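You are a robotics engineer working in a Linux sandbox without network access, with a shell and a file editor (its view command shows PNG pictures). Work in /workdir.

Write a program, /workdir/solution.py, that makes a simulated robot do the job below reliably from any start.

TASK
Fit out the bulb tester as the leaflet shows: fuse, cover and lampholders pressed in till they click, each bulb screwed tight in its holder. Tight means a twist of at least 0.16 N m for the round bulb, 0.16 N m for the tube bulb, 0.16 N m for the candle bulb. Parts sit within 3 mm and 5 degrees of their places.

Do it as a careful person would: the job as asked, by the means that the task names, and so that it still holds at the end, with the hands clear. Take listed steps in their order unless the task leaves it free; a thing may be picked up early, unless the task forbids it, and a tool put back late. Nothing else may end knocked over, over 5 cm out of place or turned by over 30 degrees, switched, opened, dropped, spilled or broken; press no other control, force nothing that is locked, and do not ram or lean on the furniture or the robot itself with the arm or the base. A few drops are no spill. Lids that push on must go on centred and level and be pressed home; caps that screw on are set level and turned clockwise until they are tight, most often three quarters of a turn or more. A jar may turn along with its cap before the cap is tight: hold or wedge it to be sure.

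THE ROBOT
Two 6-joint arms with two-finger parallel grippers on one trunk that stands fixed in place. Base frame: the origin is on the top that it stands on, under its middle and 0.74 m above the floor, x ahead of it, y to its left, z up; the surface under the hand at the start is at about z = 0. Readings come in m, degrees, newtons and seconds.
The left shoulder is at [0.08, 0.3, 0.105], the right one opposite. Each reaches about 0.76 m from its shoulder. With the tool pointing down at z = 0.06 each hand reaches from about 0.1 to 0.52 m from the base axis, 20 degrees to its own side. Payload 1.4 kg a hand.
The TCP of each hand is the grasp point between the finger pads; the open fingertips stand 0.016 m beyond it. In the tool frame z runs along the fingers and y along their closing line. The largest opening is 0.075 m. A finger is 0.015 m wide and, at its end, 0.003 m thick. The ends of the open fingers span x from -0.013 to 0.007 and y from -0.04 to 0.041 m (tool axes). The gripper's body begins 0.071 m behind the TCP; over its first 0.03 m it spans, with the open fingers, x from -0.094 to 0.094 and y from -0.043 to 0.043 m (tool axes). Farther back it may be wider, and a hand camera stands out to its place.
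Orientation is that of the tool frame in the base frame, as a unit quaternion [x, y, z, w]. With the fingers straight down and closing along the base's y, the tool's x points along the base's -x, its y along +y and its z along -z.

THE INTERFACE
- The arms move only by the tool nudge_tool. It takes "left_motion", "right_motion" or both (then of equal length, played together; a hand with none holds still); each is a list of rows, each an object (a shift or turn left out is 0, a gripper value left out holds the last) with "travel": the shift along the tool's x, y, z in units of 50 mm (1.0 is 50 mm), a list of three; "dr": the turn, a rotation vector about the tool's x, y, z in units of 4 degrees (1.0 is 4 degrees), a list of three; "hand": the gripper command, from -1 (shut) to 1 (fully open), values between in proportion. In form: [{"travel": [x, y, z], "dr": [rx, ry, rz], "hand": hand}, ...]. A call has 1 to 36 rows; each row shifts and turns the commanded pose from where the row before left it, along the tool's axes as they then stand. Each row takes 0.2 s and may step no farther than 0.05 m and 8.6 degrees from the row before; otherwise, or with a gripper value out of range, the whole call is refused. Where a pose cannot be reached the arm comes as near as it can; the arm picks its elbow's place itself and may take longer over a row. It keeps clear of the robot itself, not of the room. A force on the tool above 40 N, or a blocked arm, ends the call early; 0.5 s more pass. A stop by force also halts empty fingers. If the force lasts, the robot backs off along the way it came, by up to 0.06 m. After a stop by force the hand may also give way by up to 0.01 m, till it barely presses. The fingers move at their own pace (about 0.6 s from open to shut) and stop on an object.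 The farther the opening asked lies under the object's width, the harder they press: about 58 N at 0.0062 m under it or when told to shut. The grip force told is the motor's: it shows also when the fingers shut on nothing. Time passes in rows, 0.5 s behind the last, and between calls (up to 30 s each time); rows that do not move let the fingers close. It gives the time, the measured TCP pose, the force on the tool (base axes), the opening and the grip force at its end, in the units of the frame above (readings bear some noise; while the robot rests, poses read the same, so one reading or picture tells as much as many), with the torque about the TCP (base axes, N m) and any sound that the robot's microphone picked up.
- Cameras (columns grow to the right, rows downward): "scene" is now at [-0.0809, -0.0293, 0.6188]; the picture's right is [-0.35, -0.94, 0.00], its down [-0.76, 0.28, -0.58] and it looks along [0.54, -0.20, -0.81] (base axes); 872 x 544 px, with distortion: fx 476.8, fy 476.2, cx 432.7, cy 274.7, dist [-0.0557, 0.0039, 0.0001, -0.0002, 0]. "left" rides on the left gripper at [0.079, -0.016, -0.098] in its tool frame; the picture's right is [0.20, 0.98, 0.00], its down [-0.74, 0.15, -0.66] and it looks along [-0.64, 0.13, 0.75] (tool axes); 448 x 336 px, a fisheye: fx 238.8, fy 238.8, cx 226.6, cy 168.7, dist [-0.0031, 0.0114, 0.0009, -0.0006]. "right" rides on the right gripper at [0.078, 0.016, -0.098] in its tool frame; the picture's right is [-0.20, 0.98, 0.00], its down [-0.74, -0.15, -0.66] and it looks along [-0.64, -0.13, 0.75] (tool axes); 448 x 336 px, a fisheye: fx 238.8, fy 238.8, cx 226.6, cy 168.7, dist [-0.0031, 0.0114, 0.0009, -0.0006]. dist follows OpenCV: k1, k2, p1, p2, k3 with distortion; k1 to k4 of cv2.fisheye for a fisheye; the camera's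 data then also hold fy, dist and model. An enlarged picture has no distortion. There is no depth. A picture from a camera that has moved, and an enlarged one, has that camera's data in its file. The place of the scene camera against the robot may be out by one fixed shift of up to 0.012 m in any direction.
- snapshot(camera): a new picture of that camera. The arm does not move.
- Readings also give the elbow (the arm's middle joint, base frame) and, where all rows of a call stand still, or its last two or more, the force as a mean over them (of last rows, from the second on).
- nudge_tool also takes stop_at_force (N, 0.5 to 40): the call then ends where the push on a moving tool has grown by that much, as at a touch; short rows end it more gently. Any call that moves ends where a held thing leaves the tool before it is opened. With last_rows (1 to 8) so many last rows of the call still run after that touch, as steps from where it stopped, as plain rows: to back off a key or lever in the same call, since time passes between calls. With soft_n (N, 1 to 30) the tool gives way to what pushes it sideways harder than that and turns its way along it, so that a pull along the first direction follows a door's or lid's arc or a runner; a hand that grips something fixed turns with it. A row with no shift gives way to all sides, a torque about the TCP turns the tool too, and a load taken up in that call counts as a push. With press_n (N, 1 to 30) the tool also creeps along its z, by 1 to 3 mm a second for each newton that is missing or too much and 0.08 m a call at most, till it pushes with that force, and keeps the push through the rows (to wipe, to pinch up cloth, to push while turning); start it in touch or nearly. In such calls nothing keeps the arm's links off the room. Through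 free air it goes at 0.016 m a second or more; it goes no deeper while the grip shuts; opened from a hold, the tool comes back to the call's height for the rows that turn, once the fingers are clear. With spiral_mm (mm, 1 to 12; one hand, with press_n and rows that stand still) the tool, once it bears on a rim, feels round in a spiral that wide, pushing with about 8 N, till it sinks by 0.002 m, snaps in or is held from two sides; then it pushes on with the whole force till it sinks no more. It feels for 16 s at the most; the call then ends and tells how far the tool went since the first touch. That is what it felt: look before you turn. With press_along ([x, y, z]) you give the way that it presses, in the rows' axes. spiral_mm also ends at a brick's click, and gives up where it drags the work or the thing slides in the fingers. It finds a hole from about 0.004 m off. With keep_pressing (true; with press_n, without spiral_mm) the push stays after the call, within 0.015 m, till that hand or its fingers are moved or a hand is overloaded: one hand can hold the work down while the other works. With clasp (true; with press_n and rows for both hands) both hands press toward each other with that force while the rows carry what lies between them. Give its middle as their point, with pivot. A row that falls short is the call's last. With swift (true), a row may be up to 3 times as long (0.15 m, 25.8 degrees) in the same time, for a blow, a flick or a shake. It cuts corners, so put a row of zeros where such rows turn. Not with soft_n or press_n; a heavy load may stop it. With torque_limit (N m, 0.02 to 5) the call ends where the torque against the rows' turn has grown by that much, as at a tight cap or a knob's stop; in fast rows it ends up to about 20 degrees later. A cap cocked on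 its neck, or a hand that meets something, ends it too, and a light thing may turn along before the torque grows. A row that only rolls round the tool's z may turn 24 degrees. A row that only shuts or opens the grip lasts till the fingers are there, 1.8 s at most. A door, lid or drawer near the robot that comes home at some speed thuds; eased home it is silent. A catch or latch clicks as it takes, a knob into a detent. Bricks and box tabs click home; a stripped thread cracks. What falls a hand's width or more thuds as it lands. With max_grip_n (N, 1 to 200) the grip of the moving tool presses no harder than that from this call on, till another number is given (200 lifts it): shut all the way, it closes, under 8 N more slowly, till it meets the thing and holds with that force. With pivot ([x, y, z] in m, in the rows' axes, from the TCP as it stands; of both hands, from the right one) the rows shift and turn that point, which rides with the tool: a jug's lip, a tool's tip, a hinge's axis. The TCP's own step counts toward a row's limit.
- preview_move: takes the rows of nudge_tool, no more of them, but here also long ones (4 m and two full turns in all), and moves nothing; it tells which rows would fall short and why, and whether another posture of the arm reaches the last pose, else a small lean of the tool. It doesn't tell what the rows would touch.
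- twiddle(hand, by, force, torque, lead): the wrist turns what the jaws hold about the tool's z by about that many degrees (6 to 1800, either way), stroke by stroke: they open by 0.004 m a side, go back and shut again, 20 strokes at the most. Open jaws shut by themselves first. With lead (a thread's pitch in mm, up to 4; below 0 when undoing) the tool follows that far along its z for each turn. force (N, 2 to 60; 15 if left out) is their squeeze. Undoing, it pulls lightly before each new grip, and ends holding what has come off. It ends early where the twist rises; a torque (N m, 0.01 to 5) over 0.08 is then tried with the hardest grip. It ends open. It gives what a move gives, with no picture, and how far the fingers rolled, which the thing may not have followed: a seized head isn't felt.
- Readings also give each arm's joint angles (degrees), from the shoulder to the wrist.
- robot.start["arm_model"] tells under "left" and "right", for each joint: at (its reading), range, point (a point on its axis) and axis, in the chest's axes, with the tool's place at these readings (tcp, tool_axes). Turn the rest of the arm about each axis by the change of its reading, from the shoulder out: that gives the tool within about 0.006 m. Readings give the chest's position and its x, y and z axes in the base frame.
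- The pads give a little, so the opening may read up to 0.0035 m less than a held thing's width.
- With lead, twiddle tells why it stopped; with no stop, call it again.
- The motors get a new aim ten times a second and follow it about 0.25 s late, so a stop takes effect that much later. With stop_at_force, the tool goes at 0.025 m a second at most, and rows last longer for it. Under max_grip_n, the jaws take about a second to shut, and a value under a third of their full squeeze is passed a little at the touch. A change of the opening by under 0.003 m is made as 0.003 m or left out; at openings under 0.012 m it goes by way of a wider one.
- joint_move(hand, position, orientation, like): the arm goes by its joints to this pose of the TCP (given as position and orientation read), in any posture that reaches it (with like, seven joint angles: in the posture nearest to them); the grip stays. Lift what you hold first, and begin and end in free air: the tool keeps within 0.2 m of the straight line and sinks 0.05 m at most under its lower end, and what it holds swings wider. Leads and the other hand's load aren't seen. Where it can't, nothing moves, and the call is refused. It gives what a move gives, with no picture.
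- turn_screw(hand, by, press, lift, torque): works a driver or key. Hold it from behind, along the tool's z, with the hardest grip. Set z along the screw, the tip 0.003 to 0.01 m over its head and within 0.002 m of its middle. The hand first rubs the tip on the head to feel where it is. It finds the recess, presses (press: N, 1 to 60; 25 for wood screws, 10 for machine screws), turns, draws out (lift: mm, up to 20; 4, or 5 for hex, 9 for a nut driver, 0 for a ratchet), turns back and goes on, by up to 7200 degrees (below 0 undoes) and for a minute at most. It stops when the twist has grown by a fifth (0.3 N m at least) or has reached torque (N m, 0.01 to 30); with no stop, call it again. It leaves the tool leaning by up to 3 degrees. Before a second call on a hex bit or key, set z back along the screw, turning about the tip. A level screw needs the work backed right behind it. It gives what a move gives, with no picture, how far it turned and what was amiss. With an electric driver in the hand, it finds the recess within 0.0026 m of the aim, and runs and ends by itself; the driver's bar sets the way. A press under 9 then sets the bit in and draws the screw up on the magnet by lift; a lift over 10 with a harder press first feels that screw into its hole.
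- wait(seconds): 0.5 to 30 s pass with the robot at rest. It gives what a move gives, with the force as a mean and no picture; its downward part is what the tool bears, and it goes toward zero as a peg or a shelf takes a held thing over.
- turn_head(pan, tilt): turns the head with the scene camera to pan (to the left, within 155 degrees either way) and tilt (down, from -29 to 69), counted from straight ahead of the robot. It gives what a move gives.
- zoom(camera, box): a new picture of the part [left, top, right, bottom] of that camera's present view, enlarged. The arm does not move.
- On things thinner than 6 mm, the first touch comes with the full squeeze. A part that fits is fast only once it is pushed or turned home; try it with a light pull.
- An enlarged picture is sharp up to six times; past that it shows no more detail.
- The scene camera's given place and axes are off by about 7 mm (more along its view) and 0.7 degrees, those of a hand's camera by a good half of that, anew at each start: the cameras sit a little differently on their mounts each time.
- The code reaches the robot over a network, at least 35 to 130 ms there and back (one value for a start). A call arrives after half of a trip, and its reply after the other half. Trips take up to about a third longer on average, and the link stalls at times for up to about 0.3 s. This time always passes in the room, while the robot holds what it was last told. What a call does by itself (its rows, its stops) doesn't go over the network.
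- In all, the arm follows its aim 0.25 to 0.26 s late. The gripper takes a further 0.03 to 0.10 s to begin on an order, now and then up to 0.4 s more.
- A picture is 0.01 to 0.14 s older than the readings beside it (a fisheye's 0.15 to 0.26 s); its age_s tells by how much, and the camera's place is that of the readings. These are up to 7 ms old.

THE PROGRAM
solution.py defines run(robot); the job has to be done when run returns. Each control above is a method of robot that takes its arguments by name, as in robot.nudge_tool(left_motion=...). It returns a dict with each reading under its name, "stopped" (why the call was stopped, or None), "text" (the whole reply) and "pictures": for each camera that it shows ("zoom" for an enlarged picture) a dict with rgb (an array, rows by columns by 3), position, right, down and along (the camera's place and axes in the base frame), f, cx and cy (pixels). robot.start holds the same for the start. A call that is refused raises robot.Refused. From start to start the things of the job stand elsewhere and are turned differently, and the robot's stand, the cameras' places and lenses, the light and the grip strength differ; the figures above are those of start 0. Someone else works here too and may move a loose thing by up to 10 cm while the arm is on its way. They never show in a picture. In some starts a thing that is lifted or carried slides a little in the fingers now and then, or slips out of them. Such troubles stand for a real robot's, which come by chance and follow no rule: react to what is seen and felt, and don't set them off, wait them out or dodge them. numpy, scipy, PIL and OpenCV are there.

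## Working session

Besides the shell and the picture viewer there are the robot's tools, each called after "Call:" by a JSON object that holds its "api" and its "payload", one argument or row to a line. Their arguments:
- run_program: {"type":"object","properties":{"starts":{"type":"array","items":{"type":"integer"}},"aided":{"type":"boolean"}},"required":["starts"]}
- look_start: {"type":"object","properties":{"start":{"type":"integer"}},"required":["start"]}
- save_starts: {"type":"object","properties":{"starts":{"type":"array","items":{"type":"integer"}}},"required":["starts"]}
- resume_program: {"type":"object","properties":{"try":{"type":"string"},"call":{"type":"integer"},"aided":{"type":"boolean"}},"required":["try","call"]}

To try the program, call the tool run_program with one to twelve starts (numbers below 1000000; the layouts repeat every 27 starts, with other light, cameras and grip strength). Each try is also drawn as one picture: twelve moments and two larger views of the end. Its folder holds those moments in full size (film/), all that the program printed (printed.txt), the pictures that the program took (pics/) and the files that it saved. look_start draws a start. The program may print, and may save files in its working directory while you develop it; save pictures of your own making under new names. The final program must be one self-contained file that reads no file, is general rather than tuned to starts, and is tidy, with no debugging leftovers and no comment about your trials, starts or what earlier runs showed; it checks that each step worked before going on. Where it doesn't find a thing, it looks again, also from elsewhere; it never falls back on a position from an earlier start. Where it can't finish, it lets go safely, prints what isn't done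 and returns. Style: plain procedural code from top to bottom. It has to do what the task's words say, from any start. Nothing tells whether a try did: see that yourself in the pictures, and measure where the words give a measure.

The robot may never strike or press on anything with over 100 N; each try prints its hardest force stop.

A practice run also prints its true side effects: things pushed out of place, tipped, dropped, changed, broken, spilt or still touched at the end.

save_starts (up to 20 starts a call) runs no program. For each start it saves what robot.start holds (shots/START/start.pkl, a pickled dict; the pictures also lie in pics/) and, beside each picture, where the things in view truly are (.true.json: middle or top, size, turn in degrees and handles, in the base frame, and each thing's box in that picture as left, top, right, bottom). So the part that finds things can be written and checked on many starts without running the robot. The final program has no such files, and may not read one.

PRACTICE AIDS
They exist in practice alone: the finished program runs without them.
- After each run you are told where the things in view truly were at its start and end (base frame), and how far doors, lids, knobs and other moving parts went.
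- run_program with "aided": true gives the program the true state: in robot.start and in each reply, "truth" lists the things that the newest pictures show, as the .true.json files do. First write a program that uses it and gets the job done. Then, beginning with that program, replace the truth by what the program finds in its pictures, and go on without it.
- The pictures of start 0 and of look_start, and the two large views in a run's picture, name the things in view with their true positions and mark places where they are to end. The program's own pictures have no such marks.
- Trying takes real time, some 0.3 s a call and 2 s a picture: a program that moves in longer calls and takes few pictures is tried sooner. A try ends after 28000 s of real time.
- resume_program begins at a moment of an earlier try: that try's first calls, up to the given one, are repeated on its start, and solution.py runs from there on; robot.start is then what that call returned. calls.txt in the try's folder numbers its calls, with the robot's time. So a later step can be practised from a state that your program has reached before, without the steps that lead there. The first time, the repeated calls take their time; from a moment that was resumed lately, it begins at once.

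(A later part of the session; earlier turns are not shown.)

```bash
cd /workdir && cat src/e_looking.py
```

```text
# ---------------------------------------------------------------- looking

PARKED = rad([0, -25, 80, 0, 0, 0])
OUT_OF_SIGHT = rad([-140, 20, 90, 60, 0, 0])
SEARCH_ORDER = ["fuse cover", "tube bulb", "bulb block", "candle bulb", "fuse cradle", "brown lampholder",
                "black lampholder", "round bulb", "white lampholder", "cartridge fuse"]
HEAD_VIEWS = [(-25, 56), (-55, 56), (15, 56)]
FURNITURE = ["tester", "leaflet", "bulb block", "fuse cradle"]


def look(w, camera, points=None):
    """A picture from the "scene" or the "hand" camera, enlarged around the points if any are given."""
    arm = w.arm
    source = "scene" if camera == "scene" else arm.side
    mount = true_mount(arm, arm.errors)
    if points is None:
        picture = w.views[source] = w.robot.snapshot(camera=source)["pictures"][source]
    else:
        whole = w.views[source]
        uv = pixels(dict(whole, pose=w.head_fix @ camera_pose(whole) if camera == "scene" else arm.tool @ mount),
                    points)
        size = np.array(whole["rgb"].shape[1::-1])
        border = np.array([0, 0] if camera == "scene" else [60, 10])
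        low, high = np.clip([uv.min(0), uv.max(0)], border, size - border)
        half = np.maximum((high - low) / 2, 38)
        middle = np.clip((low + high) / 2, half, size - half)
        picture = w.robot.zoom(camera=source, box=np.r_[middle - half, middle + half].astype(int).tolist())
        picture = picture["pictures"]["zoom"]
    picture = dict(picture, gains=w.gains[source], screens=surroundings(w))
    if camera == "scene":
        picture.update(pose=w.head_fix @ camera_pose(picture), tool=arm.tool)
        balls = [arm_balls(a.q, a.foot, a.opening) for a in (arm, w.idle)]
        middles, radii = (np.concatenate(part) for part in zip(*balls))
        picture["masked"] = ball_mask(picture, middles[radii > 0.01], radii[radii > 0.01] + 0.008)
    else:
        tool = true_tool(arm, arm.errors, camera_pose(picture) @ inv(arm.told_mount))
        picture.update(pose=tool @ mount, tool=tool, lens=arm.errors[LENS], masked=0)
    picture["masked"] = picture["masked"] | finger_mask(picture, picture["tool"], arm.opening)
    if w.held:
        picture["screens"].append((MODELS[w.held], picture["tool"] @ inv(w.grip)))
    return picture


def around(name, T, margin):
    """Points that enclose a thing with a margin."""
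    P = carry(T, MODELS[name]["skin"][:60])
    return P + margin * unit(P - P.mean(0))


def overview(w, pan, tilt):
    """A picture from the head, whose place is corrected by where the tester appears in it."""
    w.head = pan, tilt
    take_readings(w, w.robot.turn_head(pan=pan, tilt=tilt))
    picture = look(w, "scene")
    guesses = [w.things["tester"]] if "tester" in w.things else [T for _, T in candidates(picture, "tester", keep=8)]
    fit = best_fit(picture, "tester", 2 * guesses, spread(10, 15, 0.7, 3))
    if fit["share"] > 0.6 and fit["count"] > 150:
        close = look(w, "scene", around("tester", fit["pose"], 0.01))
        fit = best_fit(close, "tester", [fit["pose"]], spread(2, 3, 0.7, 0.7))
    note("overview", pan, fit["share"], fit["count"])  #D
    if fit["share"] > 0.72 and fit["count"] > 150:
        T = fit["pose"]
        level = shift(T[:3, 3] * [1, 1, 0]) @ spin(Z, np.arctan2(T[Y, X], T[X, X])) @ MODELS["tester"]["rests"][0]
        w.head_fix = w.things.setdefault("tester", level) @ inv(T) @ w.head_fix
        picture.update(pose=w.head_fix @ camera_pose(picture), screens=surroundings(w))
    return picture


def find_leaflet(w, picture):
    guesses = [T for match, T in candidates(picture, "leaflet", keep=6) if match > 0.1]
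    fit = best_fit(picture, "leaflet", 2 * guesses, spread(15, 6, 1, 5))
    if fit["share"] > 0.7 and fit["count"] > 30:
        w.things["leaflet"] = fit["pose"]


def at_rest(name, T):
    """Whether this is one of the ways in which the thing lies on the bare bench."""
    return any(abs(T[Z, 3] - rest[Z, 3]) < 0.003 and abs(abs(T[Z, Z]) - abs(rest[Z, Z])) < 0.05
               for rest in MODELS[name]["rests"])


def overlaps(w, name, T):
    """Whether the thing in this pose would reach into another."""
    return room_at(w, carry(T, MODELS[name]["spots"]), 0, [name, "leaflet"] + w.done).min() < -0.006


def resting_fit(picture, name, T, doubt):
    middle = MODELS[name]["middle"]
    guesses = [pose for match, pose in candidates(picture, name, carry(T, middle), doubt, keep=2)[:8] if match > 0.2]
    fit = best_fit(picture, name, [T] + guesses, spread(2, 0.4, 0.4, 6))
    turned = nudged(fit["pose"], np.outer(rad([0, -30, -15, 15, 30, 45]), [0, 0, 0, 0, 0, 1]), middle)
    return best_fit(picture, name, turned, spread(0.7, 0.4, 0.4, 5))


def ranged_fit(w, picture, name, fit):
    """Where a resting thing looks too large or too small to the hand camera, corrects the height of the hand."""
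    T = fit["pose"]
    steps = np.outer(mm([-18, -12, -6, 6, 12, 18]), unit(picture["pose"][:3, 3] - carry(T, MODELS[name]["middle"])))
    other = best_fit(picture, name, shift(steps) @ T, spread(2, 2, 0.5, 3))
    lift = T[Z, 3] - other["pose"][Z, 3]
    if other["share"] < max(0.85, fit["share"] + 0.1) or abs(lift) > 0.009:
        return fit
    note("RANGED", name, lift * 1000, fit["share"], other["share"])  #D
    set_trim(w, raised(w.arm.trim, lift))
    picture["pose"] = raised(picture["pose"], lift)
    return dict(other, pose=raised(other["pose"], lift))


def grounded(picture, model, poses, floor):
    """The poses shifted along the line of sight till the thing's lowest point is at the height floor."""
    rays = picture["pose"][:3, 3] - carry(poses, model["middle"][None])[..., 0, :]
    lift = floor - carry(poses, model["skin"])[..., Z].min(-1)
    return shift(rays * (lift / np.maximum(rays[..., Z], 0.4 * norm(rays, axis=-1)))[..., None]) @ poses


def free_fit(w, picture, name, T):
    """Fits a thing that appears about where T does but leans at any angle, on the bench or on top of furniture."""
    model, fits = MODELS[name], []
    for floor in floors_under(w, picture, model, T):
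        poses = shift(carry(T, model["middle"]) + rng.normal(size=(3000, 3)) * model["reach"] / 4)
        poses[:, :3, :3] = Rotation.random(len(poses), rng).as_matrix()
        poses = grounded(picture, model, poses @ shift(-model["middle"]), floor)
        found = colour_search(picture, without_known(picture, model), model, poses, spread(2, 1, 8, 8), 8)
        tipped = nudged(T, rng.normal(size=(10, 6)) * spread(2, 0, 20, 6), model["middle"])
        guesses = grounded(picture, model, np.array([T, *tipped] + [pose for _, pose in found]), floor)
        for turns_tried in (rad(np.arange(-30, 60, 15)), np.zeros(2)):
            pose = best_fit(picture, name, guesses, spread(2, 1, 6, 6))["pose"]
            guesses = grounded(picture, model, pose @ spin(Z, turns_tried), floor)
        fits.append(best_fit(picture, name, guesses, spread(1.5, 0.5, 3, 3)))
    return max(fits, key=lambda fit: fit["share"] + fit["match"] / 2)


def floors_under(w, picture, model, T):
    """The heights of the tops on which a thing that appears at T may lie."""
    floors = [0]
    for name in ("tester", "bulb block", "fuse cradle"):
        if name in w.things:
            top = w.things[name][Z, 3] + MODELS[name]["boxes"][0][:, Z].sum()
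            below = np.r_[carry(grounded(picture, model, T, top), model["middle"])[:2], top]
            if distance(MODELS[name], carry(inv(w.things[name]), below)) < 0.009:
                floors.append(top)
    return floors


def inspect(w, camera, name, T, any_pose=True):
    """Takes a close look for a thing near T. Gives its pose, or None if it isn't there."""
    picture = look(w, camera, around(name, T, 0.022))
    fit = best_fit(picture, name, [T] * 3, spread(2, 2, 3, 3))
    if at_rest(name, T):
        fit = resting_fit(picture, name, T, 0.012)
        if camera == "hand" and fit["share"] < 0.85:
            fit = ranged_fit(w, picture, name, fit)
    elif fit["share"] < 0.85:
        fit = max(fit, resting_fit(picture, name, T, 0.012), key=lambda fit: fit["share"])
    if any_pose and fit["share"] < 0.85:
        free = free_fit(w, picture, name, fit["pose"] if fit["share"] > 0.4 else T)
        note("FREE FIT", fit["share"], fit["count"], free["share"], free["count"], carry(free["pose"], MODELS[name]["middle"]) * 1000, free["pose"][2, 2])  #D
        if free["share"] > max(0.8, fit["share"] + 0.08) and free["count"] > max(60, fit["count"]):
            fit = free
    match = max(fit["match"], colour_match(picture, colour_maps(picture), MODELS[name], fit["pose"][None])[0])
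    note("inspect", camera, name, fit["match"], match, fit["share"], fit["count"], fit["crosswise"], overlaps(w, name, fit["pose"]))  #D
    proofs = [(fit["match"] > 0.42, 0.55, 30), (match > 0.6, 0.75, 100), (match > 0.15, 0.82, 50)]
    there = any(coloured and fit["share"] > share and fit["count"] > count for coloured, share, count in proofs)
    return fit["pose"] if there and not overlaps(w, name, fit["pose"]) else None


def find_in(w, picture, camera, name):
    """Looks closely at the likeliest places of a thing in a picture, and notes it if it is there."""
    picture["screens"] = surroundings(w)
    tried = []
    for match, T in candidates(picture, name, keep=9 // len(MODELS[name]["rests"])):
        middle = carry(T, MODELS[name]["middle"])
        fresh = all(norm(middle - other) > 0.02 for other in tried)
        if match > 0.2 and fresh and len(tried) < 6 and not overlaps(w, name, T):
            tried.append(middle)
            pose = inspect(w, camera, name, T, any_pose=name not in FURNITURE)
            if pose is not None:
                w.things[name] = pose
                return


def survey(w):
    """Looks round with the head for all that is not yet known."""
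    for view in HEAD_VIEWS:
        missing = [name for name in SEARCH_ORDER if name not in w.things]
        if missing:
            picture = overview(w, *view)
            if "tester" not in w.things:
                raise Setback("can't find the tester")
            if view == HEAD_VIEWS[0]:
                find_leaflet(w, picture)
                places = rng.uniform([0, -0.8, 0], [0.7, 0.3, 0], (3000, 3))
                blue = cv2.erode(bluish(picture["rgb"]).astype(np.uint8), np.ones((15, 15)), borderValue=0)
                w.bench = places[pick_pixels(blue, pixels(picture, places)) > 0]
            for name in missing:
                find_in(w, picture, "scene", name)
    if w.head != HEAD_VIEWS[0]:
        overview(w, *HEAD_VIEWS[0])


def check_things(w):
    """Looks for the loose things that the head camera should see but doesn't. Tells whether one has moved."""
    picture, moved = look(w, "scene"), False
    for name in [name for name in SEARCH_ORDER if name in w.things and name not in w.done]:
        model, T = MODELS[name], w.things[name]
        uv = pixels(picture, around(name, T, 0.01))
        hidden = pick_pixels(np.pad(picture["masked"][1:-1, 1:-1], 1, constant_values=1), uv).mean() > 0.1
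        if at_rest(name, T) and not hidden and colour_match(picture, colour_maps(picture), model, T[None])[0] < 0.3:
            pose = inspect(w, "scene", name, T, any_pose=False)
            if pose is None or norm(gap(T, pose, model["middle"])[:3]) > 0.008:
                note("MOVED", name)  #D
                del w.things[name]
                find_in(w, picture, "scene", name)
                moved = True
    return moved


def search_by_hand(w, name):
    """Looks with the hand camera where the head can't: behind the things that stand on the bench, then all over."""
    eye = camera_pose(w.views["scene"])[:3, 3]
    places = rng.uniform([0, -0.8, 0.005], [0.7, 0.3, 0.005], (6000, 3))
    places = places[(room_at(w, places, 0.002) > 0) & (norm(places - w.arm.foot[:3, 3], axis=1) < 0.72)]
    worth = 1.0 + 15 * np.any([screened(model, T, places, eye) for model, T in surroundings(w)], axis=0)
    worth *= np.exp(-norm(places - w.things["tester"][:3, 3], axis=1) / 0.15)
    options = viewpoints(w, places, 0.2, 0.3)[:150]
    in_view = []
    for camera in tool_pose(options, w.arm.foot) @ w.arm.told_mount:
        x, y, z = carry(inv(camera), places).T
        seen = (np.abs(x) < 0.6 * z) & (np.abs(y + 0.2 * z) < 0.35 * z) & (z < 0.4)
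        for model, T in surroundings(w):
            seen[seen] = ~screened(model, T, places[seen], camera[:3, 3])
        in_view.append(seen)
    for _ in range(8):
        if name not in w.things:
            best = (in_view @ worth).argmax()
            worth[in_view[best]] /= 5
            go(w, options[best], rest=4)
            find_in(w, look(w, "hand"), "hand", name)


def first_look(w):
    """Finds the two large things before an arm moves, then parks the left arm."""
    for pan, tilt in ((-12, 50), (20, 50), (-45, 50)):
        find_leaflet(w, overview(w, pan, tilt))
        if "leaflet" in w.things:
            break
    change_arms(w)
    go(w, PARKED)
    change_arms(w)


# ---------------------------------------------------------------- gauging the arm and its camera

def note_sighting(arm, picture, fit, read, looseness):
    """Keeps a fit of the tester (with the tool's pose as read) or of the fingers (without) as a measurement."""
    doubt = inv(fit["firmness"] + np.eye(9))
    weights = np.linalg.cholesky(inv(doubt / 2 + np.diag(np.r_[looseness, 0, 0, 0] ** 2))).T
    arm.sightings.append(SimpleNamespace(eye=picture["pose"], pose=fit["pose"], read=read, weights=weights,
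                                         best=doubt @ fit["pull"] + np.r_[np.zeros(6), picture["lens"]]))


def solve_errors(w):
    """Finds the errors of the joints, the foot and the hand camera that explain all sightings."""
    arm = w.arm
    eye, pose, weights, best = (np.array([getattr(s, key) for s in arm.sightings])
                                for key in ("eye", "pose", "weights", "best"))
    tester = np.array([s.read is not None for s in arm.sightings])
    reads = np.array([s.read for s in arm.sightings if s.read is not None])

    def misses(errors):
        steps = gap(pose, eye @ inv(true_mount(arm, errors)))
        if tester.any():
            seen = inv(true_tool(arm, errors, reads) @ true_mount(arm, errors)) @ w.things["tester"]
            steps[tester] = gap(pose[tester], eye[tester] @ seen, MODELS["tester"]["middle"])
        return np.c_[steps, np.tile(errors[LENS], (len(steps), 1))] - best

    def weighted(x):
        return np.r_[(weights @ misses(x * LIKELY_ERRORS)[..., None]).ravel(), x]

    arm.errors = least_squares(weighted, arm.errors / LIKELY_ERRORS, loss="soft_l1", f_scale=2).x * LIKELY_ERRORS
    arm.misses = (misses(arm.errors) + best)[:, :6]  #D
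    take_readings(w, w.reply)


def gauge_fingers(w):
    """Finds where the hand camera sits from the outline of the fingers."""
    arm, views = w.arm, []
    for opening in (0.048, 0.075):
        set_jaws(w, opening)
        picture = look(w, "hand", carry(arm.tool, np.vstack(jaw_model(arm.opening + 0.02)["lines"]) + [0, 0, 0.01]))
        picture.update(pose=true_mount(arm, arm.errors), masked=0 * picture["masked"], screens=[])
        picture["rgb"] = np.minimum(picture["rgb"], 90)
        views.append((picture, jaw_model(arm.opening)))
    freedom = spread(4, 4, 0.7, 0.7)
    fits = [edge_fit(views, edge_search(views, edge_search(views, np.eye(4), freedom), freedom / 3), 3 * freedom)
            for _ in range(4)]
    fit = max(fits, key=lambda fit: fit["share"])
    for p, m in views: edge_terms(p, m, fit["pose"], 1); shown(p, "fingers %.2f" % fit["share"])  #D
    note("fingers", np.array([f["share"] for f in fits]), gap(np.eye(4), fit["pose"]) * 1000)  #D
    if fit["share"] > 0.7:
        note_sighting(arm, views[0][0], fit, None, spread(0.4, 0.4, 0.4, 0.4))
        solve_errors(w)


def viewpoints(w, targets, near, far, count=3000):
    """Free postures in which the hand camera looks at one of the targets from between near and far."""
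    slant = rng.uniform(0, rad(55), count)
    eyes = (shift(rng.choice(targets, count)) @ spin(Z, rng.uniform(-np.pi, np.pi, count)) @ spin(Y, np.pi - slant)
            @ spin(Z, rng.uniform(-np.pi, np.pi, count)) @ shift(np.outer(rng.uniform(near, far, count), -UP)))
    q = posture_for(eyes @ spin(X, rad(-10)) @ inv(true_mount(w.arm, w.arm.errors)), w.arm.foot)
    q = q[joint_room(w.arm, q) > rad(4)]
    return q[clearance(w, q, 0.075).min(1) > 0.9 * ROOM]


def sight_tester(w):
    """Measures the tester with the hand camera and refines the arm's errors by it."""
    tester, model = w.things["tester"], MODELS["tester"]
    picture = look(w, "hand", around("tester", tester, 0.02))
    guesses = [tester]
    if len(w.arm.sightings) < 6:
        doubt = spread(15, 15, 3, 3)
        poses = nudged(tester, rng.normal(size=(1500, 6)) * doubt * 1.5, model["middle"])
        guesses += [T for _, T in colour_search(picture, colour_maps(picture), model, poses, doubt, 4)]
    T = best_fit(picture, "tester", guesses, spread(4, 4, 1.5, 1.5))["pose"]
    halves = [model["skin"][side * model["skin"][:, X] > 0] * 1.05 for side in (1, -1)]
    views = [(look(w, "hand", carry(T, half)), model) for half in halves]
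    fit = edge_fit(views, edge_search(views, T, spread(1, 1, 0.5, 0.5)), spread(5, 5, 2, 2))
    note("tester", fit["share"], fit["count"], gap(tester, fit["pose"]) * 1000)  #D
    if fit["share"] > 0.65 and fit["count"] > 150:
        note_sighting(w.arm, picture, fit, camera_pose(picture) @ inv(w.arm.told_mount), spread(0.6, 0.6, 0.15, 0.15))
        solve_errors(w)


def gauge_arm(w):
    """Looks at the tester from postures that differ as much as they can."""
    arm = w.arm
    options = viewpoints(w, carry(w.things["tester"], mm([[x, 0, 30] for x in range(-100, 101, 20)])), 0.18, 0.28)
    chosen = [options[norm(options[:, 4:], axis=1).argmin()]]
    for _ in range(11):
        chosen.append(options[cdist(options, chosen, w=[4, 2, 2, 1, 1.5, 0.4]).min(1).argmax()])
    for count in range(len(chosen)):
        go(w, chosen.pop(cdist([arm.q], chosen).argmin() if count else 0), rest=4)
        if sum(s.read is None for s in arm.sightings) < 2:
            gauge_fingers(w)
        sight_tester(w)
    note("errors", np.degrees(arm.errors[:12]), arm.errors[12:] * 1000, "\n", arm.misses * 1000)  #D
    if len(arm.sightings) < 7:
        raise Setback("the hand camera could not be gauged")
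```

```bash
cd /workdir && cat src/a_geometry.py src/b_vision.py
```

```text
"""Fits out the bulb tester: fuse, cover, three lampholders, three bulbs.

Every thing has a small 3D model. A model is found in a picture by its colours and then fitted to the picture's
edges. The tester serves as the gauge for the cameras and the arm. Grips and paths are planned against the same
models. Lengths are in metres unless marked as mm, and a pose is a 4 x 4 matrix.
"""
import re
from types import SimpleNamespace

import cv2
import numpy as np
from scipy.optimize import least_squares
from scipy.spatial import ConvexHull
from scipy.spatial.distance import cdist
from scipy.spatial.transform import Rotation

rad = np.radians
norm = np.linalg.norm
inv = np.linalg.inv
rng = np.random.default_rng(0)
X, Y, Z = 0, 1, 2
UP = np.array([0.0, 0.0, 1.0])
def note(*a): pass  #D
def shown(*a, **k): pass  #D
def compare(*a): pass  #D
def save(*a): pass  #D


# ---------------------------------------------------------------- poses

def mm(values):
    return np.array(values, float) / 1000


def unit(v):
    return v / (norm(v, axis=-1, keepdims=True) + 1e-12)


def shift(p):
    p = np.asarray(p, float)
    T = np.tile(np.eye(4), p.shape[:-1] + (1, 1))
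    T[..., :3, 3] = p
    return T


def spin(axis, angle):
    T = np.tile(np.eye(4), np.shape(angle) + (1, 1))
    i, j = (axis + 1) % 3, (axis + 2) % 3
    T[..., i, i] = T[..., j, j] = np.cos(angle)
    T[..., j, i] = np.sin(angle)
    T[..., i, j] = -T[..., j, i]
    return T


def carry(T, points):
    """Points given in the frame T (or in each of many), expressed outside it."""
    return points @ np.swapaxes(T[..., :3, :3], -1, -2) + (T[:3, 3] if T.ndim == 2 else T[..., None, :3, 3])


def nudged(T, step, about=(0, 0, 0)):
    """T shifted by step[:3] and turned by step[3:6] (outer axes) about its own point `about`."""
    step = np.asarray(step, float)
    pivot = T[..., :3, :3] @ np.asarray(about, float) + T[..., :3, 3]
    D = shift(pivot + step[..., :3])
    D[..., :3, :3] = Rotation.from_rotvec(step[..., 3:6]).as_matrix()
    return D @ shift(-pivot) @ T


def raised(T, height):
    return shift(height * UP) @ T


def gap(A, B, about=(0, 0, 0)):
    """The step for which nudged(A, step, about) is B."""
    turn = Rotation.from_matrix(B[..., :3, :3] @ np.swapaxes(A[..., :3, :3], -1, -2)).as_rotvec()
    return np.concatenate([(B - A)[..., :3, :] @ np.r_[about, 1], turn], -1)


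def spread(xy, z, tilt, yaw):
    """Six tolerances from mm and degrees."""
    return np.r_[mm([xy, xy, z]), rad([tilt, tilt, yaw])]


# ---------------------------------------------------------------- models of the things

COLOURS = ["white", "pale", "red", "brown", "yellow", "green", "black", "wood", "metal", "print"]
VIVID = ["red", "yellow", "green", "wood"]


def box(length, width, foot, top, x=0, y=0):
    return mm([[x, y, (foot + top) / 2], [length / 2, width / 2, (top - foot) / 2]])


def box_distance(b, P, rounding=0.0):
    d = np.abs(P - b[0]) - b[1] + rounding
    return norm(np.maximum(d, 0), axis=-1) + np.minimum(d.max(-1), 0) - rounding


def lathe_distance(profile, P):
    z, r = P[..., Z], np.hypot(P[..., X], P[..., Y])
    corners = np.vstack([profile[0] * [1, 0], profile, profile[-1] * [1, 0]])
    nearest = np.inf
    for (z0, r0), (dz, dr) in zip(corners, np.diff(corners, axis=0)):
        t = np.clip(((z - z0) * dz + (r - r0) * dr) / (dz * dz + dr * dr), 0, 1)
        nearest = np.minimum(nearest, (z - z0 - t * dz) ** 2 + (r - r0 - t * dr) ** 2)
    return np.sqrt(nearest) * np.where(r < np.interp(z, *profile.T, left=0, right=0), -1, 1)


def distance(model, P):
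    """Signed distance from a model to points in its own frame."""
    d = np.full(P.shape[:-1], 9.0)
    for b in model.get("boxes", []):
        d = np.minimum(d, box_distance(b, P, model.get("rounding", 0)))
    if "profile" in model:
        d = np.minimum(d, lathe_distance(model["profile"], P))
    if "faces" in model:
        d = np.minimum(d, (P @ model["faces"][:, :3].T + model["faces"][:, 3]).max(-1))
    for x, floor, radius in model.get("bores", []):
        d = np.maximum(d, np.minimum(radius - np.hypot(P[..., X] - x, P[..., Y]), P[..., Z] - floor))
    for b in model.get("pockets", []):
        d = np.maximum(d, -box_distance(b + [0, 0, 0.01], P))
    return d


def finished(bands, rests=((0, 0),), halo=3, marks=(), feet=0, **model):
    """Adds bounds, coloured surface points and resting poses to a model.

    bands: (height in mm from which it holds, colour); rests: (tilt, turn about its own axis) in degrees;
    marks: (colour, outward direction, points in mm) of patches that tell which way round it is.
    """
    ends = [b[0] + s * b[1] for b in model.get("boxes", []) for s in (1, -1)]
    ends += [[s * r, s * r, z] for z, r in model.get("profile", []) for s in (1, -1)]
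    if "corners" in model:
        ends, model["faces"] = model["corners"], ConvexHull(model["corners"]).equations
    low, high, halo = np.min(ends, 0), np.max(ends, 0), halo / 1000
    solid = dict(model, bores=[], pockets=[])
    P = rng.uniform(low - 1.5 * halo, high + 1.5 * halo, (30000, 3))
    P = P[np.abs(distance(solid, P) - halo) < halo / 3]
    picked, far = [], np.ones(len(P))
    for _ in range(1200):
        picked.append(far.argmax())
        far = np.minimum(far, norm(P - P[picked[-1]], axis=1))
    P = P[picked]
    d = distance(solid, P)
    normals = unit(distance(solid, P[:, None] + 1e-5 * np.eye(3)) - d[:, None])
    cloud = P - d[:, None] * normals
    skin, normals = cloud[:220], normals[:220]
    tints = np.array([bands[i][1] for i in np.searchsorted(mm([height for height, _ in bands[1:]]), skin[:, Z])])
    closed = distance(model, skin) < 0.001
    spots, normals, colours = (skin - normals * halo / 4)[closed], normals[closed], list(tints[closed])
    for colour, outward, points in marks:
        spots = np.vstack([spots, mm(points)])
        normals = np.vstack([normals, np.tile(outward, (len(points), 1))])
        colours += [colour] * len(points)
    middle = (low + high) / 2
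    resting = [spin(Y, rad(tilt)) @ spin(Z, rad(turn)) @ shift(-middle) for tilt, turn in rests]
    return dict(model, middle=middle, reach=norm(skin - middle, axis=1).max(), halo=halo,
                cloud=cloud.astype(np.float32), skin=skin, spots=spots, normals=normals,
                colours=np.array([COLOURS.index(c) for c in colours]), dull=skin[~np.isin(tints, VIVID)],
                rests=[shift(UP * (feet / 1000 - carry(T, skin)[:, Z].min())) @ T for T in resting])


def holder_model(colour, side, outer, inner):
    lying = 90 + np.degrees((side / 2 - outer) / 35)
    return finished([(0, colour)], [(0, 0), (lying, 0), (180, 0)], boxes=[box(side, side, 0, 10.5)], rounding=0.0013,
                    profile=mm([[10.5, outer], [44, outer]]), bores=mm([[0, 28, inner]]),
                    rings=mm([[0, 44, outer], [0, 44, inner + 1.5]]))


def bulb_model(colour, tilts, glass, profile):
    rings = [[0, z, r] for z, r in profile if z in (24, glass)]
    return finished([(0, "metal"), (24, "white"), (glass, colour)], [(tilt, 0) for tilt in tilts],
                    profile=mm(profile), rings=mm(rings))


def leaflet_model():
    """A tent whose printed side faces -y. It is found by how much print that side covers."""
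    sheet = mm([[-213, -96, 2], [213, -96, 2], [213, 55, 264], [-213, 55, 264]])
    spots = np.linspace(np.linspace(sheet[0], sheet[1], 22), np.linspace(sheet[3], sheet[2], 22), 16).reshape(-1, 3)
    corners = np.vstack([sheet, sheet[:2] * [1, -1, 1]])
    model = finished([(0, "print")], halo=16, corners=corners, lines=list(zip(sheet, np.roll(sheet, 1, 0))))
    return dict(model, spots=spots, colours=np.full(len(spots), COLOURS.index("print")), flat=True, margin=0.008,
                skin=1.02 * corners, dull=1.02 * corners,
                normals=np.tile(unit(np.cross(sheet[1] - sheet[0], sheet[3] - sheet[0])), (len(spots), 1)))


def jaw_model(opening):
    """The outline of the fingers as the hand's camera sees it, in the tool's frame."""
    corners = mm([[5.8, 3, 14.5], [6, 7.5, -11.9], [5.9, 21.24, -44.8], [4.8, 0, 15.5], [-6.7, 0, 15.5],
                  [-42.3, 1.3, -27.9]]) + [0, opening / 2, 0]
    lines = [corners[[i, i + 1]] * [1, side, 1] for i in (0, 1, 3, 4) for side in (1, -1)]
    return dict(lines=lines, middle=np.zeros(3))


MODELS = {
    "tester": finished(
        [(0, "pale"), (31, "black")], halo=8, feet=5.3,
        boxes=[box(340, 110, 0, 30), box(50, 26, 30, 37, 120)]
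        + [box(6, 3, 36, 47, x, y) for x in (106, 134) for y in (-6.9, 6.9)],
        pockets=[box(side, side, 22, 30, x) for x, side in ((-125, 45.3), (-40, 38.3), (40, 32.3))],
        lines=[mm([[-150, -55, z], [150, -55, z]]) for z in (5, 24)],
        marks=[("black", UP, [(x, y, 37) for x in (99, 116, 120, 124, 141) for y in (-8, 0, 8)]),
               ("green", (0, -1, 0), [(x, -55, 19) for x in range(-140, 141, 20)])]),
    "leaflet": leaflet_model(),
    "bulb block": finished([(0, "wood")], halo=6, boxes=[box(190, 56, 0, 24)],
                           bores=mm([[-64, 6, 14.3], [0, 6, 9.5], [64, 6, 14.3]])),
    "fuse cradle": finished([(0, "wood")], halo=5, boxes=[box(60, 44, 0, 13)]
                            + [box(6, 3, 12, 23, x, y) for x in (-14, 14) for y in (-6.9, 6.9)]),
    "cartridge fuse": finished([(-19, "metal"), (-10.5, "white"), (10.5, "metal")], [(90, 0)], halo=2.5,
                               profile=mm([[-18.8, 5.05], [18.8, 5.05]]),
                               rings=mm([[0, z, 5.05] for z in (-18.8, -10.5, 10.5, 18.8)])),
    "fuse cover": finished([(0, "red")], [(0, 0), (90, 90), (90, 0)], boxes=[box(58, 34, 0, 27.8)], rounding=0.0006),
    "white lampholder": holder_model("white", 44, 19.7, 14.3),
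    "black lampholder": holder_model("black", 36.8, 14.8, 9.4),
    "brown lampholder": holder_model("brown", 30.8, 13.3, 8),
    "round bulb": bulb_model("white", (79, 0, 180), 43.3, [
        (0, 8.4), (4.5, 13), (24, 13.3), (29, 15.4), (43.3, 19.3), (56, 23.5), (70, 20.5), (78.5, 11.7), (80, 4)]),
    "tube bulb": bulb_model("green", (89.5, 0), 40.5, [
        (0, 3.2), (5, 8.1), (24, 8.3), (30, 12.5), (40.5, 14), (44, 14.4), (82, 14.5), (89, 10.5), (92, 5)]),
    "candle bulb": bulb_model("yellow", (82.4, 101, 0), 42.5, [
        (0, 2.8), (5, 6.7), (24, 6.9), (30, 11.5), (42.5, 15.8), (46.5, 16.7), (58, 18.5), (78, 14.6), (94, 7),
        (99, 2)]),
}


def fixtures():
    """The robot's own parts on the bench: the head's mast and the arms' feet."""
    plate = finished([(0, "black")], boxes=[box(72, 200, 0, 4)])
    pillar = finished([(0, "black")], profile=mm([[0, 40], [105, 40]]))
    mast = finished([(0, "black")], halo=6, profile=mm([[0, 36], [330, 36]]))
    mast_foot = finished([(0, "black")], profile=mm([[0, 38], [30, 38], [36, 57], [56, 57]]))
    return ([(mast, spin(Y, rad(-20))), (mast_foot, np.eye(4))]
            + [(model, shift([0.06, y, 0])) for model in (plate, pillar) for y in (-0.3, 0.3)])


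def barred_distance(P):
    """Distance from the room around those parts that the robot's own control keeps the arm out of."""
    feet = dict(boxes=[box(76, 216, 0, 60, 53, y) for y in (-300, 300)], profile=mm([[0, 54], [56, 54]]))
    mast = norm(carry(spin(Y, rad(25)), P - [0.022, 0, 0])[..., :2], axis=-1) - 0.04
    return np.minimum(distance(feet, P), mast)


def edge_points(model, eye):
    """Points on a model's edges and outline as seen from eye, and the way each edge runs."""
    points, ways = [], []
    rounding = model.get("rounding", 0)
    lines = [(a, b, np.zeros(3)) for a, b in model.get("lines", [])]
    for middle, half in model.get("boxes", []) + model.get("pockets", []):
        for axis in (X, Y, Z):
            for signs in ((0, 1, 1), (0, 1, -1), (0, -1, 1), (0, -1, -1)):
                out, along = np.roll(signs, axis), np.eye(3)[axis]
                lines.append((middle + (half - rounding) * (out - along), middle + (half - rounding) * (out + along),
                              out))
    for a, b, out in lines:
        count = int(np.sqrt(norm(b - a)) * 90)
        P = np.linspace(a, b, count + 1)[1:-1]
        if rounding:
            n = unit(np.cross(b - a, eye - P))
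            n *= np.sign(n @ out)[:, None]
            P = P + rounding * n * (n * out >= 0).all(1)[:, None]
        points.append(P)
        ways.append(np.tile(b - a, (len(P), 1)))
    a = np.linspace(0, 2 * np.pi, 44, endpoint=False)
    for x, z, r in model.get("rings", []):
        points.append(np.c_[x + r * np.cos(a), r * np.sin(a), z + 0 * a])
        ways.append(np.c_[-np.sin(a), np.cos(a), 0 * a])
    profile = model.get("profile", np.zeros((0, 2)))
    corners = np.vstack([profile[:1] * [1, 0], profile, profile[-1:] * [1, 0]])
    for (z, r), below, above in zip(profile, np.diff(corners, axis=0), np.diff(corners, axis=0)[1:]):
        toward = np.c_[eye[X] * np.cos(a) + eye[Y] * np.sin(a) - r, z - eye[Z] + 0 * a]
        on_outline = (toward @ below) * (toward @ above) < 0
        points.append(np.c_[r * np.cos(a), r * np.sin(a), z + 0 * a][on_outline])
        ways.append(np.c_[-np.sin(a), np.cos(a), 0 * a][on_outline])
    for lower, upper in zip(profile, profile[1:]):
        z, r = np.linspace(lower, upper, int(norm(upper - lower) / 0.0015) + 3)[1:-1].T
        slope = (upper[1] - lower[1]) / (upper[0] - lower[0])
        cosine = (r + slope * (eye[Z] - z)) / np.hypot(eye[X], eye[Y])
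        z, r, cosine = (v[np.abs(cosine) < 1] for v in (z, r, cosine))
        for side in (1, -1):
            a = np.arctan2(eye[Y], eye[X]) + side * np.arccos(cosine)
            points.append(np.c_[r * np.cos(a), r * np.sin(a), z])
            ways.append(np.c_[slope * np.cos(a), slope * np.sin(a), 1 + 0 * a])
    return np.vstack(points), unit(np.vstack(ways))


def screened(model, T, points, eye):
    """Which of the points a model at T hides from eye."""
    rays, left = unit(eye - points), norm(eye - points, axis=1)
    ahead = np.clip(((carry(T, model["middle"]) - points) * rays).sum(1), 0, left)
    near = norm(points + rays * ahead[:, None] - carry(T, model["middle"]), axis=1) < model.get("reach", 0.12)
    eye, rays, left = carry(inv(T), eye), rays[near] @ T[:3, :3], left[near]
    hit = np.zeros(len(rays), bool)
    for step in range(16 if len(rays) else 0):
        d = distance(model, eye - rays * left[:, None])
        hit |= d < -0.0001
        left = np.maximum(left - np.abs(d) - 0.0005 * (step + 1), 0.005)
    near[near] = hit
    return near


# ---------------------------------------------------------------- pictures

UNSEEN = 0.3


def camera_pose(shot):
    T = shift(shot["position"])
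    T[:3, :3] = Rotation.from_matrix(np.array([shot["right"], shot["down"], shot["along"]]).T).as_matrix()
    return T


def project(picture, P):
    """Pixels of points given in the camera's frame. "lens" corrects the focal length and the picture's middle."""
    x, y, z = P[..., X], P[..., Y], P[..., Z]
    if picture.get("model") == "fisheye":
        r = np.hypot(x, y) + 1e-9
        angle = np.arctan2(r, z)
        scale = angle * np.polyval(np.r_[picture["dist"][::-1], 1], angle ** 2) / r
    else:
        scale = 1 / np.maximum(z, 0.002)
        if "dist" in picture:
            r2 = np.minimum((x * x + y * y) * scale ** 2, 2.5)
            scale = scale * (1 + r2 * (picture["dist"][0] + r2 * picture["dist"][1]))
    longer, right, down = picture.get("lens", (0, 0, 0))
    scale = scale * (1 + longer)
    return np.stack([picture["cx"] - 0.5 + picture["f"] * (x * scale + right),
                     picture["cy"] - 0.5 + picture.get("fy", picture["f"]) * (y * scale + down)], -1)


def pixels(picture, points):
    return project(picture, carry(inv(picture["pose"]), points))


def pick_pixels(image, uv, *layer):
    rows = np.clip(uv[..., 1] + 0.5, 0, image.shape[0] - 1).astype(int)
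    columns = np.clip(uv[..., 0] + 0.5, 0, image.shape[1] - 1).astype(int)
    return image[(rows, columns) + layer]


def bluish(rgb):
    r, g, b = np.moveaxis(cv2.GaussianBlur(rgb, (0, 0), 1.5).astype(float), -1, 0)
    return (b > 1.2 * r) & (b > g) & (g > 55)


def white_balance(rgb):
    """Gains that give the blue bench top its usual hue."""
    gains = np.array([95, 125, 143]) / np.median(rgb[bluish(rgb)], axis=0)
    return gains / gains.mean()


def between(value, low, high, soft):
    return np.clip(np.minimum(value - low, high - value) / soft + 0.5, 0, 1)


def colour_maps(picture):
    """For each pixel, how well it agrees with each of COLOURS."""
    if "maps" not in picture:
        r, g, b = np.moveaxis(cv2.GaussianBlur(picture["rgb"], (0, 0), 0.7) * picture["gains"] + 8, -1, 0)
        red, blue, light = np.log(r / g), np.log(b / g), np.maximum(np.maximum(r, g), b)
        pale = between(red, -0.16, 0.18, 0.06) * between(blue - red, -0.44, 0.16, 0.08) * between(light, 75, 999, 30)
        paper, lit = (cv2.morphologyEx(m, cv2.MORPH_CLOSE, np.ones((9, 9))) for m in (pale, light))
        ink = cv2.blur(paper * (light < 0.65 * lit) * (picture["masked"] == 0), (71, 71))
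        maps = np.dstack([
            between(red, -0.16, 0.12, 0.06) * between(blue, -0.28, 0.12, 0.08) * between(light, 72, 999, 30),
            pale,
            between(red, 0.72, 9, 0.2) * between(light, 45, 999, 30),
            between(red + 0.2 * blue, 0.17, 0.78, 0.08) * between(light, 22, 145, 20),
            between(red, -0.06, 0.22, 0.08) * between(blue, -9, -0.38, 0.15) * between(light, 60, 999, 30),
            between(red, -9, -0.22, 0.1) * between(blue, -9, -0.15, 0.1) * between(light, 45, 999, 20),
            between(red, -9, 0.3, 0.15) * between(light - 25 * red, -99, 76, 20),
            between(red, 0.11, 9, 0.06) * between(red + 0.2 * blue, -9, 0.2, 0.06) * between(blue, -9, -0.27, 0.1),
            between(red, -0.19, 0.15, 0.08) * between(blue, -0.33, 0.15, 0.1) * between(light, 50, 999, 30),
            paper * between(ink, 0.008, 9, 0.008),
        ]).astype(np.float32)
        warm_blurred_into_blue = (cv2.dilate(red, np.ones((5, 5))) > 0.13) & (cv2.erode(red, np.ones((5, 5))) < -0.18)
        maps[warm_blurred_into_blue] *= [0.3 if colour in ("white", "metal") else 1 for colour in COLOURS]
        maps[picture["masked"] > 0] = UNSEEN
        maps[[0, -1]] = maps[:, [0, -1]] = UNSEEN
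        picture["maps"] = maps
    return picture["maps"]


def colour_match(picture, maps, model, poses):
    """For each pose, how far the model's colours fill its outline and stop there."""
    C = (inv(picture["pose"]) @ poses).astype(np.float32)
    P = carry(C, model["spots"].astype(np.float32))
    normals = model["normals"].astype(np.float32) @ np.swapaxes(C[:, :3, :3], 1, 2)
    facing = -np.einsum("ijk,ijk->ij", P, normals) / np.sqrt(np.einsum("ijk,ijk->ij", P, P))
    inside = pick_pixels(maps, project(picture, P), model["colours"])
    outside = pick_pixels(maps, project(picture, P + 1.25 * model["halo"] * normals), model["colours"])
    front, rim = np.maximum(facing, 0), np.maximum(1 - np.abs(facing) / 0.35, 1e-6)
    if model.get("flat"):
        return ((inside - UNSEEN - 0.02) * front / (P * P).sum(2)).mean(1)
    return (inside * front).sum(1) / front.sum(1) - 0.7 * (outside * rim).sum(1) / rim.sum(1)


def colour_search(picture, maps, model, poses, freedom, keep=3):
    """Improves the most promising of the poses by random steps; gives the best few as (match, pose)."""
    scores = np.concatenate([colour_match(picture, maps, model, poses[i:i + 500]) for i in range(0, len(poses), 500)])
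    found = []
    for _ in range(keep):
        first = best = poses[scores.argmax()]
        for size in (2, 2, 1.5, 1, 0.7, 0.5, 0.3, 0.15):
            steps = rng.normal(size=(150, 6)) * rng.uniform(size=(150, 6)) * freedom * size
            steps[0] = 0
            tried = colour_match(picture, maps, model, nudged(best, steps, model["middle"]))
            best = nudged(best, steps[tried.argmax()], model["middle"])
        found.append((tried.max(), best))
        for T in (first, best):
            away = gap(T, poses, model["middle"])
            scores[(norm(away[:, :3], axis=1) < 0.3 * model["reach"]) & (norm(away[:, 3:], axis=1) < 0.6)] = -1
    return sorted(found, key=lambda item: -item[0])


def edge_strength(picture, uv, across, reach):
    """Colour contrast along short lines across the expected edges."""
    image = picture["rgb"].astype(np.float32)
    line = uv[:, None] + across[:, None] * np.arange(-reach - 1, reach + 2)[:, None]
    along = (across[:, ::-1] * [1, -1])[:, None]
    colour = np.mean([cv2.remap(image, (line + k * along).astype(np.float32), None, cv2.INTER_LINEAR,
                                borderMode=cv2.BORDER_REPLICATE) for k in range(-2, 3)], axis=0)
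    return norm(colour[:, 2:] - colour[:, :-2], axis=2) / np.sqrt(colour[:, 1:-1].mean(2) + 10)


def edge_terms(picture, model, T, reach):
    """How each visible edge point moves with the pose (6) and the lens (3), and the contrast across it."""
    eye = picture["pose"][:3, 3]
    P, ways = edge_points(model, carry(inv(T), eye))
    uv = pixels(picture, carry(T, P))
    seen = (uv > 3).all(1) & (uv < np.array(picture["rgb"].shape[1::-1]) - 4).all(1)
    seen &= pick_pixels(picture["masked"], uv) == 0
    for other, place in [(model, T)] + [item for item in picture["screens"] if item[0] is not model]:
        seen[seen] = ~screened(other, place, carry(T, P[seen]), eye)
    if not seen.any():
        return np.zeros((0, 9)), np.zeros((0, 2 * reach + 1))
    P, uv = P[seen], uv[seen]
    across = unit(pixels(picture, carry(T, P + 1e-4 * ways[seen])) - uv)[:, ::-1] * [1, -1]
    moved = pixels(picture, carry(nudged(T, 1e-6 * np.eye(6), model["middle"]), P))
    slopes = np.c_[((moved - uv) * across).sum(2).T / 1e-6, ((uv - [picture["cx"], picture["cy"]]) * across).sum(1),
                   across * picture["f"]]
    picture["drawn"] = uv  #D
    return slopes, edge_strength(picture, uv, across, reach)


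def all_edge_terms(views, T, reach):
    terms = [edge_terms(picture, model, T, reach) for picture, model in views]
    return np.vstack([t[0] for t in terms]), np.vstack([t[1] for t in terms])


def edge_search(views, T, freedom):
    """The pose near T that lays most of the model's edges on contrast. views: (picture, model) pairs."""
    slopes = all_edge_terms(views, T, 1)[0][:, :6]
    if len(slopes) < 10:
        return T
    reach = int(np.clip(2.5 * np.percentile(norm(slopes * freedom, axis=1), 70), 6, 70))
    slopes, contrast = all_edge_terms(views, T, reach)
    some = rng.permutation(len(slopes))[:350]
    slopes, contrast = slopes[some, :6], np.minimum(contrast[some], 5).astype(np.float32)
    steps = rng.normal(size=(3000, 6)) * freedom
    steps[0] = 0
    for blur in np.geomspace(max(0.08 * reach, 1), 0.7, 6):
        soft = cv2.GaussianBlur(cv2.dilate(contrast, np.ones((1, 2 * int(blur) + 1))), (0, 1), blur)
        soft[:, [0, -1]] = 0
        places = np.clip(steps @ slopes.T + reach + 0.5, 0, 2 * reach).astype(int)
        scores = soft[np.arange(len(soft)), places].mean(1) - 0.01 * ((steps / freedom) ** 2).sum(1)
        elite = steps[np.argsort(-scores)[:40]]
        a, b, c = elite[rng.integers(40, size=(3, 800))]
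        steps = np.vstack([elite, a + 0.5 * (b - c)])
    return nudged(T, elite[0], views[0][1]["middle"])


def edge_fit(views, T, freedom, widths=(3, 2, 1.5, 1)):
    """Fits the pose to the nearest edges.

    Gives it with the share and the count of edge points that found an edge, and how many run crosswise to the rest.
    """
    start, middle = T, views[0][1]["middle"]
    for width in widths:
        reach = int(2.5 * width) + 2
        slopes, contrast = all_edge_terms(views, T, reach)
        if len(slopes) < 10:
            return dict(pose=T, share=0.0, count=0, crosswise=0)
        inner, offsets = contrast[:, 1:-1], np.arange(1 - reach, reach)
        peaks = (inner >= contrast[:, :-2]) & (inner > contrast[:, 2:]) & (inner > 0.8)
        i, j = np.arange(len(inner)), (peaks * np.sqrt(inner) * np.exp(-0.5 * (offsets / width) ** 2)).argmax(1)
        a, b, c = contrast[i, j], contrast[i, j + 1], contrast[i, j + 2]
        miss = offsets[j] + peaks[i, j] * 0.5 * (a - c) / np.minimum(a - 2 * b + c, -1e-6)
        J, step = slopes[:, :6], np.zeros(6)
        for scale in (1, 0.8, 0.7):
            weight = peaks[i, j] * np.minimum(b / 4, 1) / (1 + ((miss - J @ step) / (width * scale)) ** 2) ** 2
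            step = np.linalg.solve(J.T @ (J * weight[:, None]) + np.diag(4 / freedom ** 2),
                                   J.T @ (weight * miss) - 4 * gap(start, T, middle) / freedom ** 2)
        T = nudged(T, step, middle)
    miss = miss - J @ step
    good = peaks[i, j] & (np.abs(miss) < np.maximum(1.2, 0.0004 * norm(J[:, :3], axis=1)))
    across = unit(slopes[good, 7:])
    return dict(pose=T, share=good.mean(), count=good.sum(), firmness=slopes.T @ (slopes * weight[:, None]),
                miss=miss, weight=weight,  #D
                pull=slopes.T @ (weight * miss), crosswise=np.linalg.eigvalsh(across.T @ across)[0])


def without_known(picture, model):
    """The colour maps with the other known things blanked out; their vivid parts pass only for the warm colours."""
    maps = colour_maps(picture).copy()
    for points, colours in (("skin", ["wood", "brown", "yellow"]), ("dull", COLOURS)):
        known = np.zeros(maps.shape[:2], np.uint8)
        for other, T in picture["screens"]:
            P = carry(inv(picture["pose"]) @ T, other[points])
            if other is not model and (P[:, Z] > 0.02).any():
                cv2.fillConvexPoly(known, cv2.convexHull(project(picture, P[P[:, Z] > 0.02]).astype(np.int32)), 1)
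        maps[(cv2.dilate(known, np.ones((3, 3))) > 0)[..., None] & np.isin(COLOURS, colours)] = UNSEEN
    return maps


def candidates(picture, name, near=None, within=0.0, keep=4):
    """Likely resting poses of a thing on the bench, best first."""
    model = MODELS[name]
    maps = without_known(picture, model)
    if near is None:
        bench = np.zeros(maps.shape[:2], np.uint8)
        top = cv2.erode(bluish(picture["rgb"]).astype(np.uint8), np.ones((9, 9)))
        if top.any():
            cv2.fillConvexPoly(bench, cv2.convexHull(cv2.findNonZero(top)), 1)
        if name != "leaflet":
            maps[bench == 0] = UNSEEN
        places = rng.uniform([-0.1, -0.95, 0], [0.9, 0.45, 0], (300000, 3))
        places = places[pick_pixels(bench, pixels(picture, places)) > 0]
        for other, T in picture["screens"]:
            places = places[(distance(other, carry(inv(T), places + 0.008 * UP)) > -0.002) | (other is model)]
    else:
        places = near + rng.uniform(-within, within, (20000, 3))
    likely = maps[..., model["colours"][np.abs(model["spots"][:, Z] - model["middle"][Z]).argmin()]] > 0.6
    blobs = cv2.connectedComponents(cv2.dilate((likely | (name == "leaflet")).astype(np.uint8), None))[1]
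    found = []
    for rest in model["rests"]:
        places[:, Z] = carry(rest, model["middle"])[Z]
        blob = pick_pixels(blobs, pixels(picture, places))
        chances = (blob > 0) / np.bincount(blob)[blob] ** (0.6 if model["reach"] < 0.06 else 0)
        if blob.any():
            count = 1200 if near is not None else 20000 if model["reach"] > 0.15 else 5000
            spots = rng.choice(places, count, p=chances / chances.sum())
            poses = shift(spots * [1, 1, 0]) @ spin(Z, rng.uniform(0, 2 * np.pi, count)) @ rest
            found += colour_search(picture, maps, model, poses, spread(150 * model["reach"], 0, 0, 12), keep)
    for _, T in list(found):
        T = nudged(T, [0, 0, 0, 0, 0, np.pi], model["middle"])
        found.append((colour_match(picture, maps, model, T[None])[0] - 0.02, T))
    return sorted(found, key=lambda item: -item[0])


def best_fit(picture, name, guesses, freedom):
    """Fits each guessed pose to the edges and gives the fit that agrees best with the picture."""
    model = MODELS[name]
    maps, views = without_known(picture, model), [(picture, model)]
    fits = [edge_fit(views, edge_search(views, T, freedom), freedom) for T in guesses]
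    for fit in fits:
        fit["match"] = colour_match(picture, maps, model, fit["pose"][None])[0]
        fit["share"] *= min(fit["crosswise"] / 5, 1)
    best = max(fits, key=lambda fit: fit["match"] + fit["share"], default=dict(match=0, share=0, count=0))
    if fits: edge_terms(picture, model, best["pose"], 1); shown(picture, "%s %.2f %.2f %d" % (name, best["match"], best["share"], best["count"]))  #D
    return best
```

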